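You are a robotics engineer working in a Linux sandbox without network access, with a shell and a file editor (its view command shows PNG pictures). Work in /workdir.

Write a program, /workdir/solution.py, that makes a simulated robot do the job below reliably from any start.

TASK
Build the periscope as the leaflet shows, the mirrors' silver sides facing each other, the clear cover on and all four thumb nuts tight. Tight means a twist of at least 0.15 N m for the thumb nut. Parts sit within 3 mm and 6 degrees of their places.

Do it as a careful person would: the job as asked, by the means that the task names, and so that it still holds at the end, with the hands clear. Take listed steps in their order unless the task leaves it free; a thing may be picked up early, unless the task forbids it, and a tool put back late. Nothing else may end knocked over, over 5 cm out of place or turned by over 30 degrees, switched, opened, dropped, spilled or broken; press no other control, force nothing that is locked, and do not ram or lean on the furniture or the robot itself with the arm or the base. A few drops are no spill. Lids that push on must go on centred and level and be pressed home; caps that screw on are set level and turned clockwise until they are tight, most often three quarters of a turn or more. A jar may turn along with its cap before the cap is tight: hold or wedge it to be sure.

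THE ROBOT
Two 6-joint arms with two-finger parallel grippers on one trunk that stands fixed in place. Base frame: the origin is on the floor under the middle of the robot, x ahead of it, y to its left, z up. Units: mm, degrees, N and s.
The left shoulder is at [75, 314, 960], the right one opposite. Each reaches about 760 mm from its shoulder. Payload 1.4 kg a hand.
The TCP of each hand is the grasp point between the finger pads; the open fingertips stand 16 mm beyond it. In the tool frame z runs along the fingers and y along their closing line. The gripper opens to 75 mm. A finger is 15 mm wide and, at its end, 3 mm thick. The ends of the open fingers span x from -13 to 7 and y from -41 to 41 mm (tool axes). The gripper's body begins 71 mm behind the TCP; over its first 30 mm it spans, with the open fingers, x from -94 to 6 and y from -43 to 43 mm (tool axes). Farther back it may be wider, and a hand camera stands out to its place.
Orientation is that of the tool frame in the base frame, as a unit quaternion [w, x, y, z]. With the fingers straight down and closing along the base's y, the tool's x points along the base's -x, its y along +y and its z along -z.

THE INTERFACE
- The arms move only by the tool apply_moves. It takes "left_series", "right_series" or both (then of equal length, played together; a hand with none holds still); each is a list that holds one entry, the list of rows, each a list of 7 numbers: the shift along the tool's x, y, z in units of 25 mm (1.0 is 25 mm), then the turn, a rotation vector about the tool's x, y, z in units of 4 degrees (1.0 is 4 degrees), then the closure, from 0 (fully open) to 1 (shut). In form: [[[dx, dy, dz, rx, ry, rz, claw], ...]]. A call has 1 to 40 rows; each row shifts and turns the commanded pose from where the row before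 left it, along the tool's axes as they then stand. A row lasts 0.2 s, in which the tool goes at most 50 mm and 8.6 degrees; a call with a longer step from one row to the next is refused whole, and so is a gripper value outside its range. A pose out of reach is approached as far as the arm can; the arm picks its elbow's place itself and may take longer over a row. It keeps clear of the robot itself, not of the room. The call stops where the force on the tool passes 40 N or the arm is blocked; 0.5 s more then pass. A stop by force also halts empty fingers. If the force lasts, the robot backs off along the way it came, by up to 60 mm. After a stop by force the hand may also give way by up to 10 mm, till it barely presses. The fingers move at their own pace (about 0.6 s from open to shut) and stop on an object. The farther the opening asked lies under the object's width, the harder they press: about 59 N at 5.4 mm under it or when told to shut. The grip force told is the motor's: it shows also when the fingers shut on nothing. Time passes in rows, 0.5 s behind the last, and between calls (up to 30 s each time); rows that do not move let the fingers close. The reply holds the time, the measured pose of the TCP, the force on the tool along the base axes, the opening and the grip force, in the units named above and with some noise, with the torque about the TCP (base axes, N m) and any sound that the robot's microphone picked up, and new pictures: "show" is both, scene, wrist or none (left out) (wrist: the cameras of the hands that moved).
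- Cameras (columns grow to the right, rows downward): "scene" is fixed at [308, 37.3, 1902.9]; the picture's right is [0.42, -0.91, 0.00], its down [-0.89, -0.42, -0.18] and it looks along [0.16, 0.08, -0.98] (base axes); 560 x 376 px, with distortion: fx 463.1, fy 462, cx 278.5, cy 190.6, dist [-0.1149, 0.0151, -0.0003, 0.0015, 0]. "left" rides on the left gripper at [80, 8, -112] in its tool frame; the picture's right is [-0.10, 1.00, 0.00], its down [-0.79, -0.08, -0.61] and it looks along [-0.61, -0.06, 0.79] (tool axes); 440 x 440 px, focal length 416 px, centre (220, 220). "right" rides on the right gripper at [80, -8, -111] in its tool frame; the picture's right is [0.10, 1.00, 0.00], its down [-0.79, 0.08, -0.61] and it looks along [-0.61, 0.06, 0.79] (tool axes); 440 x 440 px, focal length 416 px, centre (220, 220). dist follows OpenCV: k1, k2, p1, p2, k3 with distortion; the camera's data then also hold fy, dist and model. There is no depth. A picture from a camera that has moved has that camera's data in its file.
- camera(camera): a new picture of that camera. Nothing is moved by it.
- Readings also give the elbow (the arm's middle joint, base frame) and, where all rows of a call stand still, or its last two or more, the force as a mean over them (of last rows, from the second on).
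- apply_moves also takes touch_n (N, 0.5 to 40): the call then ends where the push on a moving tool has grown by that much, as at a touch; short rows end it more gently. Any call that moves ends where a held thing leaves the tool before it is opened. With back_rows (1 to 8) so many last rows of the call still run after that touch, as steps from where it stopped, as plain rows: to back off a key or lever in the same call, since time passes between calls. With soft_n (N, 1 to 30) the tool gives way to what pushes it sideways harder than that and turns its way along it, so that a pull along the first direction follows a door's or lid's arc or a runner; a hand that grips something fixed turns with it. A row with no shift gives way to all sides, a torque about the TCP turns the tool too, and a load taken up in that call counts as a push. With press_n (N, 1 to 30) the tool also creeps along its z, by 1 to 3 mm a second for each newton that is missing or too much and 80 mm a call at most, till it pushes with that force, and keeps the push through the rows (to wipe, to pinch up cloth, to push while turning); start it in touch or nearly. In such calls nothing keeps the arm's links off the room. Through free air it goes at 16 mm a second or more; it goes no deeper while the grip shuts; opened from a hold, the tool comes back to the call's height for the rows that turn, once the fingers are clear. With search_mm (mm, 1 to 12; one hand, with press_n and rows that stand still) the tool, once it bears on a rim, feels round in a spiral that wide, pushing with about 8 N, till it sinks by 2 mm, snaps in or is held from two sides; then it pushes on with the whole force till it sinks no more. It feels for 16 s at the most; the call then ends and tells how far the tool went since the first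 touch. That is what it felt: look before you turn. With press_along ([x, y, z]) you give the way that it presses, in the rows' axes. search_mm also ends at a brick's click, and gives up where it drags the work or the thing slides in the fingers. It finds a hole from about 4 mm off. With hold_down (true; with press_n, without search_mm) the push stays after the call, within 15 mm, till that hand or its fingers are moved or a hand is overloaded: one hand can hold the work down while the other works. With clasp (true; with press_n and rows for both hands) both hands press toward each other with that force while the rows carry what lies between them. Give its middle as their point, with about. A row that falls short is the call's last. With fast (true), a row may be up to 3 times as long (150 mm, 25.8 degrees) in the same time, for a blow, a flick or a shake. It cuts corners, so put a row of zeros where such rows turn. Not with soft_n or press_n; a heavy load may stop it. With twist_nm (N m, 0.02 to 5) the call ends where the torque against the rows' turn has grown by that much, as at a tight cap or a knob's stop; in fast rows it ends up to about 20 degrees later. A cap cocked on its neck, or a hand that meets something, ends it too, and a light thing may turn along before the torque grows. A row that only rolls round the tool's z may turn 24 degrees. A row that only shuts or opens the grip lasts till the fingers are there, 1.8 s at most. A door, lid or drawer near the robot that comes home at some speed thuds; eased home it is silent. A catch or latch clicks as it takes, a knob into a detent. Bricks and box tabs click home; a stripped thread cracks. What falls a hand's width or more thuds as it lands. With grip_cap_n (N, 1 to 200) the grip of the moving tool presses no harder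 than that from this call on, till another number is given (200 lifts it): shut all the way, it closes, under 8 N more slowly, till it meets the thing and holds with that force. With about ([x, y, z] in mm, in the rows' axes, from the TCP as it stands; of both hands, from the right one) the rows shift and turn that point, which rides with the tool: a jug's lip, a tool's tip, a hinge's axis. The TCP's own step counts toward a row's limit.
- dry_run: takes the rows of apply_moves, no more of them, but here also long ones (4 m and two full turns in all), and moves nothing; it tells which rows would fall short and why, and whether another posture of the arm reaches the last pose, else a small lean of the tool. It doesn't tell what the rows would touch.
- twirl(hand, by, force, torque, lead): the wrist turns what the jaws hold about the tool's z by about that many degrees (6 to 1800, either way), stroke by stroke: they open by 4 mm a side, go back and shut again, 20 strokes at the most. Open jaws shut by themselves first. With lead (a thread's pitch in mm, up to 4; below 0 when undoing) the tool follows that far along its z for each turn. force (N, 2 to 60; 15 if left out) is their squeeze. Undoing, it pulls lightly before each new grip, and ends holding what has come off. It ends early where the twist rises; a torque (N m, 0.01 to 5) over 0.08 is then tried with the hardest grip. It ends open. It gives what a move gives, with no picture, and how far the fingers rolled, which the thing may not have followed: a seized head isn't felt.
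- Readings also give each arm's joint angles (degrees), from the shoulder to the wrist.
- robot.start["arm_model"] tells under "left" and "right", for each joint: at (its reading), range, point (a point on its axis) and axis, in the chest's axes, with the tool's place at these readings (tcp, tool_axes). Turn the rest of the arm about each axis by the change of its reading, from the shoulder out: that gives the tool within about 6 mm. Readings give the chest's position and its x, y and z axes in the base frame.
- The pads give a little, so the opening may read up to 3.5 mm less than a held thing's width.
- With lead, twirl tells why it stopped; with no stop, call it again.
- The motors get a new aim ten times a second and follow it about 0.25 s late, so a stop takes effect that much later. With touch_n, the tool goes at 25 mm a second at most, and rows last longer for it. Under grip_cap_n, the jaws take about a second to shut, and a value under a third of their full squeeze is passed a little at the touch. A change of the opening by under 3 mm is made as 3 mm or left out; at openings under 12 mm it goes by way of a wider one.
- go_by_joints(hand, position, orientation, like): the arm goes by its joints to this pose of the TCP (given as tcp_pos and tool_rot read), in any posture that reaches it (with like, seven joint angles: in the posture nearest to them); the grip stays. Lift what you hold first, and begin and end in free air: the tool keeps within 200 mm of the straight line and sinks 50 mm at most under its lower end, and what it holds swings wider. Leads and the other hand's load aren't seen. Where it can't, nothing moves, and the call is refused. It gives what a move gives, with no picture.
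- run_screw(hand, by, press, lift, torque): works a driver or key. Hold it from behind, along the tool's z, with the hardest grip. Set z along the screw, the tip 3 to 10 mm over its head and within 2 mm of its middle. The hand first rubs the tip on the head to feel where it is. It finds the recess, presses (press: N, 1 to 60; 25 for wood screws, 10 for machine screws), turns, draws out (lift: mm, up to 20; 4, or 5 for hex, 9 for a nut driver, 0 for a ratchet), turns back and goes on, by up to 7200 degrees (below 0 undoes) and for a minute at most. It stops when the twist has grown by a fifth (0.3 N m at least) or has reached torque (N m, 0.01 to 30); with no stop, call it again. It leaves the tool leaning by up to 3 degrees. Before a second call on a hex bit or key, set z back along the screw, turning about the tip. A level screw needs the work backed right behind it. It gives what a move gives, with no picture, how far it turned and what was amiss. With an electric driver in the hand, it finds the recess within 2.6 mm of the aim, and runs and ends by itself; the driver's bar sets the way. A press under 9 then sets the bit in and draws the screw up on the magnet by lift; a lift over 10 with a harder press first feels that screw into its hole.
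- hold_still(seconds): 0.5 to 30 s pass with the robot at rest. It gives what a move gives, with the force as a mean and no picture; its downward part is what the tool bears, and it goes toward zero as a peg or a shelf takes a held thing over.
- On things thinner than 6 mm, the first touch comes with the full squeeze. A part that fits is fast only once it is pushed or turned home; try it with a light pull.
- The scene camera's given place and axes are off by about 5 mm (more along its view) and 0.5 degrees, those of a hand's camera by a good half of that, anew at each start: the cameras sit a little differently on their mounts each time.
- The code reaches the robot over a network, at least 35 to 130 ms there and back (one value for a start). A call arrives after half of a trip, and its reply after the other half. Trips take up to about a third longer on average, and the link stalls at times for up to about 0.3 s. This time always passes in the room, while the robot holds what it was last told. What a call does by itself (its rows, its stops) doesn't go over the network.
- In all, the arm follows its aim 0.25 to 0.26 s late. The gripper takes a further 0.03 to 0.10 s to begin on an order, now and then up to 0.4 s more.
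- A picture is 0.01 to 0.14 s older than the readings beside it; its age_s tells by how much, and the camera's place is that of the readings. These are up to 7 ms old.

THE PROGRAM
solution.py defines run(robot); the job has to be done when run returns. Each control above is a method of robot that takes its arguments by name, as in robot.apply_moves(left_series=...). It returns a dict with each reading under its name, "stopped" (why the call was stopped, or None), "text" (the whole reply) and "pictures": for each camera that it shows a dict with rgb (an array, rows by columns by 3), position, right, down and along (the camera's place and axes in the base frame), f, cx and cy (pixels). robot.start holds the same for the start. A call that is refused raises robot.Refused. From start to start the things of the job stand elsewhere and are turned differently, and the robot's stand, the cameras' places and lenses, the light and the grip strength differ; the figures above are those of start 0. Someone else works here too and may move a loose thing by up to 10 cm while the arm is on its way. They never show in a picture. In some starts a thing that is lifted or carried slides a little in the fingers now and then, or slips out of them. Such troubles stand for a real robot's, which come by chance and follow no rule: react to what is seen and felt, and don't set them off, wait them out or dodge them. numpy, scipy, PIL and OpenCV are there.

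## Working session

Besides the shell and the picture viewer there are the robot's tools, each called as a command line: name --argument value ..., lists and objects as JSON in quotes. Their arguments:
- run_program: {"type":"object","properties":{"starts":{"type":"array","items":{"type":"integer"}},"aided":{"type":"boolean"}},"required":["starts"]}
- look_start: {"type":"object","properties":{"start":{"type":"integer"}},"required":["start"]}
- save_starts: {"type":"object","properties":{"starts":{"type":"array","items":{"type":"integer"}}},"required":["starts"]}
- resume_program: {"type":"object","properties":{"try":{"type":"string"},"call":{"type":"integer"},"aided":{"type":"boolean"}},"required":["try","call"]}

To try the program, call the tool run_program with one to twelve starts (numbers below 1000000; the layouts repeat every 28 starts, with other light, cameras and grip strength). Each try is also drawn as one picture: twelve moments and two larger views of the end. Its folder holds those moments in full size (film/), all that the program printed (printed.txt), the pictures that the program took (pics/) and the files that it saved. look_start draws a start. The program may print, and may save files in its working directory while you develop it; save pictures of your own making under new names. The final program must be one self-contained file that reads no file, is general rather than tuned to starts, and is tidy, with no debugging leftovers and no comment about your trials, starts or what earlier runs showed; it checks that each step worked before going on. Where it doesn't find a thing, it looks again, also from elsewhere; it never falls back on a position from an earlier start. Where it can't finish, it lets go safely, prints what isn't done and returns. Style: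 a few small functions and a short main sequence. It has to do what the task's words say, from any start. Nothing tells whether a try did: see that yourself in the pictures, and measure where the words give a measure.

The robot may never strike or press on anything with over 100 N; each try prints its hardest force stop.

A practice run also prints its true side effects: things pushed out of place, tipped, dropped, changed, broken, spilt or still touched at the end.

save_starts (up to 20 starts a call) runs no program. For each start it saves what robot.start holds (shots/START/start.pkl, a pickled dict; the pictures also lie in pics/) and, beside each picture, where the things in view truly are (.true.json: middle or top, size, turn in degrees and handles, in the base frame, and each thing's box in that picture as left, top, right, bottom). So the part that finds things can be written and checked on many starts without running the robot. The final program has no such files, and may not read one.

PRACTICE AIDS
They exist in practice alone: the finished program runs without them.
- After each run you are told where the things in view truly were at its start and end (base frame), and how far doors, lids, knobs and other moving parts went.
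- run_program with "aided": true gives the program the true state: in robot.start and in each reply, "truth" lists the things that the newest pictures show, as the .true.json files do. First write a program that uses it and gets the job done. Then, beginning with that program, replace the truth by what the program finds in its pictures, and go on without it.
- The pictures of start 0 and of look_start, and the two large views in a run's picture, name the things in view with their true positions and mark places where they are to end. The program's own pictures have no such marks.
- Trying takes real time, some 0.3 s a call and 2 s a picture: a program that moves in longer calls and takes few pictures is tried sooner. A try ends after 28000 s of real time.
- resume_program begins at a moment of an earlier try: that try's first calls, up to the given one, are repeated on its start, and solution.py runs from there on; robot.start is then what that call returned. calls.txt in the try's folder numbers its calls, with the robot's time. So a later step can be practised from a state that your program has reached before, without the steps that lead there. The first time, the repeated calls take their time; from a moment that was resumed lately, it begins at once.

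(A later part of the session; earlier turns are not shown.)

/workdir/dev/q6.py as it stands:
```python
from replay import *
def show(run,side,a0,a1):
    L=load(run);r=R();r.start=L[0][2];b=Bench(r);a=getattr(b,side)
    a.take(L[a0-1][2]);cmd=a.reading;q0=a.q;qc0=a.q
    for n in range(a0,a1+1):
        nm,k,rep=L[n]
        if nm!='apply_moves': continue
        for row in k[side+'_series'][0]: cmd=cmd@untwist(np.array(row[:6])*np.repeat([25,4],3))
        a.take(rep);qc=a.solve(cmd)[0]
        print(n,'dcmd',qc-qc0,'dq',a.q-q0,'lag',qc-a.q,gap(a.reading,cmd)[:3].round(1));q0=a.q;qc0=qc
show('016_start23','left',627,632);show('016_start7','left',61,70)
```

```bash
cd /workdir/dev; sed -i "s/a.take(L\[a0-1\]\[2\]);/a.take(L[a0-2][2]);/" q6.py; python q6.py
```

```text
627 dcmd [ -0.91   8.69 -15.12  10.21   0.24  -1.1 ] dq [ -0.78   8.08 -13.18   9.3    0.26  -1.07] lag [-0.13  0.6  -1.94  0.9  -0.01 -0.02] [ 2.1 -1.1  3.1]
628 dcmd [ 0.56 -0.83  4.87 -4.25  0.02  0.6 ] dq [ 0.43 -0.44  3.45 -3.7  -0.05  0.21] lag [ 0.    0.21 -0.52  0.35  0.06  0.36] [-0.2 -0.1  0.5]
629 dcmd [ 0.13  1.11 -2.14  1.2   0.16  0.16] dq [ 0.16  2.87 -5.12  3.06  0.09  0.02] lag [-0.02 -1.55  2.46 -1.51  0.13  0.5 ] [ 0.5 -0.5  2.7]
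630 dcmd [ 0.01 -1.06  1.7  -1.11  0.09  0.14] dq [ 0.01 -2.25  4.2  -3.24  0.18  0.39] lag [-0.03 -0.36 -0.04  0.62  0.05  0.25] [-1.7 -0.4  3.3]
631 dcmd [-0.    0.58 -1.32  1.3  -0.05 -0.17] dq [-0.01  3.04 -5.31  4.4  -0.01  0.05] lag [-0.02 -2.82  3.95 -2.48  0.    0.03] [ 2.6 -0.   7.2]
632 dcmd [-0.  0.  0.  0.  0. -0.] dq [-0.01 -1.06  1.62 -1.14 -0.04  0.  ] lag [-0.01 -1.76  2.33 -1.35  0.05  0.02] [ 1.2 -0.1  5.1]
61 dcmd [ 0.04  0.36  2.17 -2.62  0.17  0.03] dq [ 0.22  0.19  2.43 -2.72  0.47  0.05] lag [-0.17  0.17 -0.25  0.09 -0.3  -0.02] [-0.1 -0.7 -0.2]
62 dcmd [-0.    0.95  1.59 -2.53  0.   -0.  ] dq [-0.02  0.75  1.52 -2.5   0.01  0.13] lag [-0.15  0.37 -0.18  0.06 -0.31 -0.16] [-0.7 -0.  -2.1]
63 dcmd [-0.21  0.08  0.28 -0.54 -0.05 -0.15] dq [-0.22  0.43 -0.1  -0.22 -0.12  0.03] lag [-0.13  0.03  0.2  -0.27 -0.23 -0.34] [-0.5 -0.4 -1. ]
64 dcmd [-0.03 -0.26  0.36 -0.37  0.05 -0.18] dq [-0.08 -0.18  1.   -0.93  0.   -0.08] lag [-0.08 -0.05 -0.44  0.3  -0.19 -0.43] [ 0.5 -0.9  2.3]
65 dcmd [ 0.03 -0.1  -0.47  0.39  0.05 -0.11] dq [ 0.04 -0.06 -0.6   0.09  0.02  0.03] lag [-0.09 -0.08 -0.3   0.59 -0.16 -0.58] [-1.1  0.2  2.2]
66 dcmd [-0.    0.84  1.04 -1.51  0.04 -0.18] dq [-0.11 -0.05  2.38 -2.1  -0.02 -0.43] lag [ 0.02  0.8  -1.64  1.18 -0.1  -0.32] [ 0.7 -0.3  0.4]
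67 dcmd [ 0.09  0.76 -1.16  0.52  0.05  0.2 ] dq [ 0.03  0.98 -1.81  0.71  0.    0.03] lag [ 0.07  0.58 -1.    0.98 -0.06 -0.15] [-0.4  1.2 -0.4]
68 dcmd [ 0.06 -0.05  0.33 -0.08  0.04  0.17] dq [ 0.28  0.17 -0.06  0.13  0.23  0.03] lag [-0.15  0.37 -0.61  0.78 -0.24 -0.01] [-1.4  0.4 -0.2]
69 dcmd [-0.17 -0.17  0.36 -0.17 -0.14  0.15] dq [-0.19 -0.39  1.43 -0.7  -0.01  0.14] lag [-0.13  0.58 -1.68  1.31 -0.37 -0.  ] [ 1.  -0.9  2.5]
70 dcmd [-0.  0.  0. -0. -0.  0.] dq [ 0.01  0.09 -0.22  0.13  0.    0.01] lag [-0.14  0.49 -1.46  1.18 -0.37 -0.01] [ 0.7 -0.8  2.3]
```

```bash
cd /workdir; ls; wc -l src/*.py; cat src/a_base.py
```

```text
dev
pics
runs
shots
solution.py
src
start0
v
  324 src/a_base.py
  464 src/b_see.py
  165 src/c_things.py
  248 src/d_move.py
  214 src/e_parts.py
  297 src/f_nuts.py
   49 src/g_main.py
 1761 total
"""Builds the periscope: walls, panes, mirrors, cover, thumb nuts.

Lengths are in mm and angles in degrees; poses are 4 x 4 matrices.  The hand cameras do all the
seeing.  Every picture of the board or the rack also refines the arms' joint offsets.
"""
from contextlib import suppress
from itertools import chain, product

import cv2
import numpy as np
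from numpy.linalg import inv, norm
from scipy.ndimage import binary_dilation
from scipy.spatial.transform import Rotation

TABLE, TRAY_TOP = 740.0, 757.0
THICK, HEIGHT, SUNK = 8.0, 58.0, 10.0
LENGTH = {"end wall": 63.0, "long wall": 137.0, "pane": 75.0, "mirror": 70.0}
# In the leaflet's order.  A mirror's silver side is to face along its groove's y.
GROOVES = [(kind, s * x, s * y, angle + 90 - 90 * s) for kind, x, y, angle in (
    ("end wall", 104, 0, 90), ("long wall", -39.5, 39, 0), ("pane", 70.5, 39, 180),
    ("mirror", 66, 0, 45)) for s in (1, -1)]
SLOTS = [("long wall", 104, 0, 90), ("long wall", 52, 0, 90)] + [
    (kind, x, y, 90) for kind, x in (("end wall", 0), ("pane", -52), ("mirror", -104))
    for y in (52, -52)]
STUDS, STUD_TOP = list(product((119, -119), (49, -49))), 65.5
# Outline of a finger in the tool frame, with y counted from its pad.
FINGER_BACK = np.array([[5.8, 2.8, 14.5], [5.91, 7.48, -12.03], [6.14, 19.45, -41.11]])
FINGER_PAD = np.array([[4, .15, 15.42], [-5.25, .12, 15.38], [-17.92, .11, 1.12],
                       [-45.13, 1.92, -29.38]])
TIP = 15.5
UP = np.array([0.0, 0.0, 1.0])


class Failed(Exception):
    """A step did not work."""


# ---------------------------------------------------------------- geometry

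def pose(position=(0, 0, 0), rotation=np.eye(3)):
    T = np.eye(4)
    T[:3, :3], T[:3, 3] = rotation, position
    return T


def shift(x=0.0, y=0.0, z=0.0):
    return pose((x, y, z))


def turn(x=0.0, y=0.0, z=0.0):
    return pose(rotation=cv2.Rodrigues(np.radians([x, y, z]))[0])


def twist(T):
    return np.r_[T[:3, 3], Rotation.from_matrix(T[:3, :3]).as_rotvec(degrees=True)]


def untwist(v):
    return shift(*v[:3]) @ turn(*v[3:])


def gap(A, B):
    """Shift and turn from pose A to pose B, along the base axes."""
    return np.r_[B[:3, 3] - A[:3, 3], twist(B @ inv(A))[3:]]


def nudged(T, v):
    return pose(T[:3, 3] + v[:3], (turn(*v[3:]) @ T)[:3, :3])


def apply(T, points):
    """Points moved by a pose, or a list of them by each pose of an array."""
    origin = T[:3, 3] if T.ndim == 2 else T[..., None, :3, 3]
    return np.asarray(points, float) @ T[..., :3, :3].swapaxes(-1, -2) + origin


def level(place, z):
    """The pose at height z for a place (x, y, yaw), or for an array of places."""
    x, y, yaw = np.moveaxis(np.asarray(place, float), -1, 0)
    c, s, o = np.cos(np.radians(yaw)), np.sin(np.radians(yaw)), 0 * x
    rows = [[c, -s, o, x], [s, c, o, y], [o, o, o + 1, o + z], [o, o, o, o + 1]]
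    return np.moveaxis(np.array(rows), (0, 1), (-2, -1))


def unit(v):
    return v / (norm(v, axis=-1, keepdims=True) + 1e-12)


def wrap(angle, period=360):
    return (angle + period / 2) % period - period / 2


def bearing(v):
    return np.degrees(np.arctan2(v[1], v[0]))


def facing(azimuth, lean=0.0):
    """Fingers down, the camera looking toward azimuth; lean swings the fingertips that way."""
    return turn(z=azimuth) @ turn(y=180 - lean)


def raised(T, by):
    return shift(z=by) @ T


def corners(half):
    return np.array(list(product((1, -1), repeat=3))) * half


def clearance(points, blocks):
    """How far lists of points keep from blocks: (pose of the top, half sizes, rounding)."""
    least = np.full(points.shape[:-2], np.inf)
    for T, half, rounding in blocks:
        local = apply(inv(T), points)
        beyond = abs(local[..., :2]) - half[:2]
        aside = norm(np.maximum(beyond, 0), axis=-1) + np.minimum(beyond.max(-1), 0) - rounding
        least = np.minimum(least, np.maximum(aside, local[..., 2]).min(-1))
    return least


def hand_outline(opening):
    """Points on the gripper's body, the camera and the fingers, in the tool frame."""
    points = list(product((6, -44, -94), (-43, 0, 43), (-71, -101)))
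    points += [(x, y, z) for x, z in ((95, -100), (109, -118)) for y in (-29, -8, 13)]
    for z in TIP - np.array([0, 3, 7, 14, 21, 28, 36, 45]):
        far = np.interp(-z, -FINGER_PAD[1:, 2], FINGER_PAD[1:, 0])
        thick = np.interp(-z, -FINGER_BACK[:, 2], FINGER_BACK[:, 1])
        points += [(x, side * (opening / 2 + y), z)
                   for x, y, side in product((6, far / 2, far), (0, thick), (1, -1))]
    return np.array(points)


# ---------------------------------------------------------------- the arms

class Arm:
    """One arm.  Poses are true poses: the readings corrected by the joint offsets."""

    # From the shoulder out: each joint's place in the link before it, and its axis.
    LINKS = [((0, 0, 0), 2), ((20, 0, 0), 1), ((0, 0, 264), 1), ((-60, 0, 245), 1),
             ((0, 0, 74), 0), ((0, 0, 0), 2)]
    TOOL = np.array([44, 0, 166.3])
    SAG = np.array([0, .05, .3, .4, 1, 0])

    def __init__(self, robot, side, errors):
        self.robot, self.side, self.offsets, self.mount_error = robot, side, errors[:6], errors[6:]
        self.root = np.r_[robot.start["arm_model"][side]["point"][0][:2],
                          robot.start["chest position"][2]]
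        self.claw, self.balance = 0.0, np.ones(3, np.float32)
        self.origin = None  # where the hand took what it carries
        self.take(robot.start)
        self.command = self.reading
        camera = robot.start["pictures"][side]
        axes = Rotation.from_matrix(np.c_[camera["right"], camera["down"], camera["along"]])
        self.given_mount = inv(self.reading) @ pose(camera["position"], axes.as_matrix())

    def chain(self, q):
        """The tool's pose and each joint's axis and place."""
        T, axes, points = pose(self.root), [], []
        for (place, k), angle in zip(self.LINKS, q):
            T = T @ pose(place, turn(*np.eye(3)[k] * angle)[:3, :3])
            axes.append(T[:3, k])
            points.append(T[:3, 3])
        return T @ pose(self.TOOL), np.array(axes), np.array(points)

    def solve(self, T):
        """The joint angles for a pose or an array of poses, and the span from shoulder to wrist."""
        axes = T[..., :3, :3]
        x, y, z = np.moveaxis(T[..., :3, 3] - axes @ self.TOOL - self.root, -1, 0)
        out = bearing([x, y])
        axes = np.moveaxis(level(np.stack([x, y, -out], -1), 0)[..., :3, :3] @ axes, (-2, -1), (0, 1))
        pitch = wrap(bearing(axes[::-2, 2]) - 150) + 150
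        ahead = np.hypot(x, y) - 20 - 74 * np.sin(np.radians(pitch))
        above = z - 74 * np.cos(np.radians(pitch))
        span, upper, fore = np.hypot(ahead, above), 264, np.hypot(60, 245)
        bend = np.arccos(np.clip((span ** 2 - upper ** 2 - fore ** 2) / (2 * upper * fore), -1, 1))
        shoulder = bearing([above, ahead]) - bearing([upper + fore * np.cos(bend),
                                                      fore * np.sin(bend)])
        elbow = np.degrees(bend) + bearing([245, 60])
        return np.stack([out, shoulder, elbow, pitch - shoulder - elbow,
                         -np.degrees(np.arcsin(axes[1, 2])), bearing(axes[1, 1::-1])], -1), span

    def sag(self, q):
        T, axes, at = self.chain(q)
        loads = [(apply(T, [-20, 0, -110]), 1), (at[3], .5), ((at[2] + at[3]) / 2, .8),
                 (at[2], .8), ((at[1] + at[2]) / 2, 1)]
        levers = [sum((p - at[j]) * kg for p, kg in loads[:n])
                  for j, n in enumerate((5, 5, 3, 1, 1, 1))]
        return self.SAG * (axes * np.cross(levers, -0.0098 * UP)).sum(1)

    def joints_for(self, T):
        """The joint readings at which the tool truly has pose T."""
        q = self.solve(T)[0] - self.offsets
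        return q - self.sag(q)

    def room(self, *poses):
        """The degrees that the tightest joint has to spare at these poses (or arrays of them)."""
        q, span = self.solve(np.array(poses))
        _, _, elbow, pitch, yaw, roll = np.moveaxis(q - self.offsets, -1, 0)
        return np.min([(515.5 - span) / 2, 150 - elbow, elbow - 17.5, 88 - abs(pitch),
                       70 - abs(yaw), 118 - abs(roll)], axis=(0, 1))

    @property
    def pose(self):
        return self.chain(self.bent + self.offsets)[0]

    @property
    def mount(self):
        return self.given_mount @ untwist(self.mount_error)

    def take(self, reply):
        """Keeps the readings of a reply."""
        self.reply = reply
        w, x, y, z = reply[self.side + "_tool_rot"]
        self.reading = pose(reply[self.side + "_tcp_pos"],
                            Rotation.from_quat([x, y, z, w]).as_matrix())
        self.q = self.solve(self.reading)[0]
        self.bent = self.q + self.sag(self.q)
        self.opening = reply[self.side + "_opening"]
        self.force = np.array(reply[self.side + "_force"])
        return reply

    def play(self, path, still=0, **options):
        """Commands the tool through a list of poses in the readings' terms."""
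        rows, last = [], self.command
        for T in list(path) + [path[-1]] * still:
            rows.append([*map(float, twist(inv(last) @ T) / np.repeat([25, 4], 3)), self.claw])
            last = T
        for first in range(0, len(rows), 40):
            series = {self.side + "_series": [rows[first:first + 40]]}
            reply = self.take(self.robot.apply_moves(**series, **options))
            cut_short = reply["stopped"] or "out of reach" in reply["text"]
            self.command = self.reading if cut_short else last
            if self.origin is not None and self.opening < 3:
                self.origin = None
                raise Failed(f"the {self.side} hand lost what it carried")
            if cut_short:
                break
        return reply

    def line(self, start, end, step):
        way = gap(start, end)
        count = int(max(norm(way[:3]) / step, norm(way[3:]) / 7)) + 1
        return [nudged(start, way * (k + 1) / count) for k in range(count)]

    def reading_for(self, T):
        return self.chain(self.joints_for(T))[0]

    def move(self, *poses, step=25, **options):
        """Goes along straight lines."""
        path = [self.command]
        for T in poses:
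            path += self.line(path[-1], self.reading_for(T), step)
        return self.play(path[1:], **options)

    def travel(self, T):
        """Goes through free air, turning the way that the joints allow."""
        self.follow()
        start, end = self.solve(self.command)[0], self.joints_for(T)
        lowest = min(self.command[2, 3], self.chain(end)[0][2, 3])
        path = [self.command]
        for share in np.linspace(0, 1, int(abs(end - start).max() / 6) + 2)[1:]:
            point = self.chain(start + (end - start) * share)[0]
            point[2, 3] = max(point[2, 3], lowest)
            path += self.line(path[-1], point, 40)
        if self.play(path[1:])["stopped"]:
            raise Failed(f"the {self.side} arm was stopped on its way")
        slack = gap(self.reading, path[-1])
        if norm(slack[:3]) > 6 or norm(slack[3:]) > 2:
            self.command = self.reading
            self.move(T)
        self.follow()

    def follow(self):
        """The robot's own command is never told, but a free hand rests close to it."""
        self.command = nudged(self.command, gap(self.command, self.reading) / 2)

    def settle(self, T, within=0.5, tries=5, loaded=False):
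        """Goes to T and works the joints' friction out, or the give of the arm under a load."""
        goal = self.reading_for(T)
        self.move(T, step=8)
        for _ in range(tries):
            miss = gap(self.reading, goal)
            if norm(miss[:2]) < within and abs(miss[2]) < 3 * within and norm(miss[3:]) < within:
                break
            aim = nudged(self.command, miss * 0.8)
            if norm(gap(goal, aim)[:3]) > (40 if loaded else 7):
                return
            self.play(self.line(self.command, aim, 8))
        if not loaded:
            self.command = self.reading

    def relax(self):
        """Stops pushing on whatever the tool touches."""
        self.play(self.line(self.command, self.reading, 8))

    def grip(self, opening, force=200):
        self.claw = float(np.clip(1 - opening / 75, 0, 1))
        self.play([self.command], still=1, grip_cap_n=force)
        return self.opening

    def above(self, T, height):
        """T raised, and leaning outward as far as the arm needs to get there."""
        axis = unit(np.cross(T[:3, 3] - self.root, UP))
        poses = np.array([nudged(T, np.r_[UP * height, axis * lean]) for lean in range(0, 45, 3)])
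        return poses[np.minimum(self.room(poses), 3).argmax()]

    def aimed(self, target, distance, orientation):
        """The pose from which the camera sees target between the fingertips."""
        camera = orientation @ self.mount
        sight = unit(apply(orientation, [0, 0, TIP]) - camera[:3, 3])
        return shift(*(target - camera[:3, 3] - sight * distance)) @ orientation

    def look(self):
        self.take(self.robot.hold_still(seconds=0.5))
        return View(self, self.robot.camera(camera=self.side)["pictures"][self.side])

    def look_at(self, target, distance, aside=0, lowest=TABLE + 100):
        """A view of a point, as nearly from above as the arm can get it."""
        out = bearing(target - self.root)
        poses = np.array([self.aimed(target, distance, facing(out + aside * share, lean))
                          for share in (1, 0.5) for lean in range(0, 41, 5)])
        poses[:, 2, 3] = np.maximum(poses[:, 2, 3], lowest)
        self.travel(self.above(poses[np.minimum(self.room(poses), 3).argmax()], 0))
        return self.look()
```

```bash
cd /workdir; cat src/d_move.py
```

```text
# ---------------------------------------------------------------- looking around

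# Where the hands look from: x, y, azimuth.  The right hand's are mirrored.
LOOKOUTS = [(300, 300, 0), (330, 130, -20), (330, 260, -55), (330, 400, 10), (400, 380, 0),
            (280, 150, -55), (250, 400, 35), (230, 250, -10)]


def rest(arm):
    """Takes an arm out of the other's way."""
    T = shift(200, 1.55 * arm.root[1], 990) @ facing(0)
    if norm(gap(arm.pose, T)[:3]) > 40:
        arm.travel(T)


def choose(bench, arm):
    rest(bench.left if arm is bench.right else bench.right)
    return arm


def sweep(bench, arm):
    """Yields views of one half of the table."""
    side = np.sign(choose(bench, arm).root[1])
    for x, y, azimuth in LOOKOUTS:
        arm.travel(arm.above(shift(x, side * y, 990) @ facing(side * azimuth), 0))
        yield arm.look()


def calibrate(bench, arm):
    """Measures the camera's colour cast and its place on the hand."""
    for view in sweep(bench, arm):
        if bench.find_mount(view):
            arm.balance = view.balance()
            return
    raise Failed(f"the {arm.side} camera does not show the fingers clearly")


def find_tray(bench, arm, tray, held=None):
    """Finds a tray anew: from around where it was, then from everywhere; returns the view."""
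    around = (arm.look_at(tray.pose[:3, 3], 360, aside) for aside in (0, 40, -40))
    for view in chain(around if tray.seen is not None else (), sweep(bench, arm)):
        if bench.measure(view, tray, held):
            return view
    raise Failed(f"the {tray.name} is not to be seen")


def survey(bench):
    left, right, board, rack = bench.left, bench.right, bench.board, bench.rack
    calibrate(bench, left)
    find_tray(bench, left, rack)
    for aside in (30, -30):
        view = left.look_at(rack.pose[:3, 3], 330, aside)
        if bench.measure(view, rack):
            for k in np.flatnonzero([slot[0] == "mirror" for slot in SLOTS]):
                bench.mirror_turned[k] = red_side(view, rack.pose @ rack.seat(k)) > 0
    if not bench.mirror_turned:
        raise Failed("the mirrors are not to be seen")
    for arm in (left, right):
        if arm is right:
            calibrate(bench, right)
        find_tray(bench, arm, board)
        for aside in (40, -40):
            bench.measure(arm.look_at(board.pose[:3, 3], 310, aside), board)
    look_for_mat(bench)
    look_for_cover(bench)


def look_for_mat(bench):
    views = []
    for view in sweep(bench, bench.right):
        views.append(view)
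        if len(views) >= 4 and bench.find_mat(views):
            return
    raise Failed("the cover's board is not to be seen")


def look_for_cover(bench):
    arm, middle = choose(bench, bench.right), bench.mat.pose[:3, 3]
    if bench.cover is not None:
        view = arm.look_at(bench.cover[:3, 3], 300)
        cover, share = locate([view], cover_edges, bench.cover, [5, 5, 3, 2, 2, 2], (14, 9, 6))
        if share > 0.65:
            bench.cover = cover
            return
    for x, y in ((0, 40), (-90, 90), (70, 90), (-80, -60), (70, -60), (-40, 200)):
        cover = find_cover(arm.look_at(middle + [x, y, 0], 320))
        if cover is not None:
            bench.cover = cover
            return
    raise Failed("the cover is not to be seen")


def approach(bench, arm, tray, T, heights, held=None):
    """Comes down over a pose T in a tray's frame; returns the views, one from each height."""
    for _ in range(3):
        if arm.room(tray.pose @ T) < 0:
            break
        arm.travel(arm.above(tray.pose @ T, heights[0]))
        views = []
        for k, height in enumerate(heights):
            before = tray.pose @ T
            if k:
                way = np.linspace(heights[k - 1], height, 4)[1:]
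                arm.move(*[arm.above(tray.seen @ T, h) for h in way])
            views.append(arm.look())
            if not bench.measure(views[-1], tray, held, anywhere=False) or norm(
                    gap(before, tray.pose @ T)[:3]) > 12:
                leave(arm, max(heights[0], 100) - height)
                find_tray(bench, arm, tray, held)
                break
        else:
            return views
    raise Failed(f"the {tray.name} is not where the arm can work on it")


def leave(arm, height):
    """Rises from where the hand is."""
    start = arm.pose
    arm.move(*[arm.above(start, h) for h in np.linspace(0, height, 6)[1:]])


# ---------------------------------------------------------------- sliding the board and the rack

def part_hold(flip, lean):
    """The tool's pose in the frame of a wall, pane or mirror that it holds by the top."""
    return turn(z=flip) @ shift(-4, 0, HEIGHT / 2 - 20 + TIP) @ facing(0, lean)


def cover_hold(flip, lean):
    return turn(z=flip) @ shift(-4, 0, 2 * PLATE[2] + 6 + TIP) @ facing(0, lean)


def handholds(tray):
    """Ways to take hold of a tray: the tool's pose in its frame, the width held, the opening."""
    ways = list(product((0, 10, 20), (0, 180)))
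    if tray.covered:
        return [(COVER_SEAT @ cover_hold(flip, lean), 2 * HANDLE[1], 45) for lean, flip in ways]
    if any(tray.filled):
        return [(tray.seat(k) @ part_hold(flip, lean), THICK, 30) for lean, flip in ways
                for k in np.flatnonzero(tray.filled)]
    rim = list(product((0, 10, 20), (0, 180), (-10, -35, 12)))
    rim += [(lean, flip, x) for lean in (0, 10, 20, 30) for flip, x in ((0, -55), (180, 55))]
    return [(turn(z=side) @ shift(x, 51.75, -7) @ facing(flip, lean) @ shift(z=-TIP), 16.5, 21.5)
            for lean, flip, x in rim for side in (0, 180)]


def route(bench, tray, suits):
    """The shortest free way, as a list of places, to a place whose pose suits; or None."""
    blocks = [other.block for other in (bench.board, bench.rack, bench.mat) if other is not tray]
    if tray is bench.board:
        blocks.append((shift(-35) @ level(bench.home, TRAY_TOP), bench.rack.half + [35, 0, 0], 0))
    if not bench.board.covered:
        blocks.append((raised(bench.cover, 30), PLATE, 0))
    steps = [np.arange(-20, 21) * 10, np.arange(-20, 21) * 10, np.arange(-32, 33) * 6]
    places = np.stack(np.meshgrid(*steps, indexing="ij"), -1) + tray.place
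    outline = np.pad(ring(tray.half, 20), ((0, 0), (0, 1)))
    clear = np.array([clearance(apply(level(slab, TABLE), outline), blocks) for slab in places])
    start = (20, 20, 32)
    # The table reaches at least as far forward as the rack and the cover's board that stand on it.
    front_edge = max(bench.home[0] - 125, bench.mat.place[0] - 155)
    on_table = (places[..., 0] > min(front_edge, tray.place[0]) - 1) & (
        places[..., 0] < max(bench.home[0], tray.place[0]) + 1)
    free = on_table & (clear > min(12, clear[start] - 2))
    front = np.zeros_like(free)
    front[start] = True
    wave = np.where(front, 0, -1)
    while front.any():
        cells = np.argwhere(front & (clear > 12))
        good = cells[suits(level(places[tuple(cells.T)], tray.top))] if len(cells) else []
        if len(good):
            way = [good[norm(good - start, axis=1).argmin()]]
            for count in range(wave.max() - 1, -1, -1):
                near = np.argwhere(wave == count)
                near = near[abs(near - way[-1]).max(1) == 1]
                straight = start + (way[-1] - start) * count / (count + 1)
                way.append(near[norm(near - straight, axis=1).argmin()])
            return places[tuple(np.array(way[::-1]).T)]
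        front = binary_dilation(front, np.ones((3, 3, 3))) & free & (wave < 0)
        wave[front] = wave.max() + 1
    return None


def drag(bench, tray, places):
    """Slides a tray along as much of a way as one grip allows."""
    poses, options = level(places, tray.top), []
    for arm, (T, width, opening) in product((bench.left, bench.right), handholds(tray)):
        room = np.minimum.accumulate(arm.room(poses @ T, raised(poses @ T, 20)))
        count = int((room > 3).sum())
        options.append(((count, min(room[count - 1], 10)), arm, T, width, opening))
    (count, _), arm, T, width, opening = max(options, key=lambda option: option[0])
    if count < 2:
        raise Failed(f"the {tray.name} is out of reach")
    choose(bench, arm).claw = 0.0
    approach(bench, arm, tray, T, (115, 40))
    start = tray.place.copy()
    if norm(start - places[0]) > 15:
        return leave(arm, 75)
    grasp(arm, tray.seen @ T, width, opening)
    way = [P @ inv(poses[0]) @ tray.seen @ T for P in poses[1:count]]
    arm.move(*way, step=8)
    arm.settle(way[-1], 1.0, 5, loaded=True)
    end = arm.pose @ inv(T)
    tray.place[:] = *end[:2, 3], start[2] + wrap(bearing(end[:, 0]) - start[2])
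    bench.loosen(tray, 6)
    release(arm, opening, 115)
    arm.claw = 0.0
    find_tray(bench, arm, tray)
    if tray is bench.rack:
        bench.pulled += tray.place - start


def bring(bench, tray, *wishes):
    """Slides a tray until wish(its pose, degrees to spare) holds, for the first wish it can meet."""
    for wish in wishes:
        for _ in range(6):
            if wish(tray.pose[None], 2.5)[0]:
                return
            way = route(bench, tray, lambda poses: wish(poses, 6))
            if way is None:
                break
            drag(bench, tray, way)
    raise Failed(f"the {tray.name} could not be brought into reach")


def grasp(arm, T, width, opening):
    """Comes in along the fingers to T and grips a thing of this width."""
    arm.claw = 1 - opening / 75
    arm.move(T @ shift(z=-27), still=3)
    arm.settle(T @ shift(z=-12), 0.6, 3)
    if norm(gap(T @ shift(z=-12), arm.pose)[:3]) < 4:
        arm.settle(T, 0.5, 3)
    if norm(gap(T, arm.pose)[:3]) > 3.5 or not width - 3.5 < arm.grip(0) < width + 1.5:
        release(arm, opening, 100)
        raise Failed("the grip missed")


def lift(arm, height):
    arm.origin = arm.pose
    arm.move(arm.above(arm.origin, 12), step=8)
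    leave(arm, height - 12)


def release(arm, opening, height):
    arm.origin = None
    arm.relax()
    arm.grip(opening)
    leave(arm, height)
```

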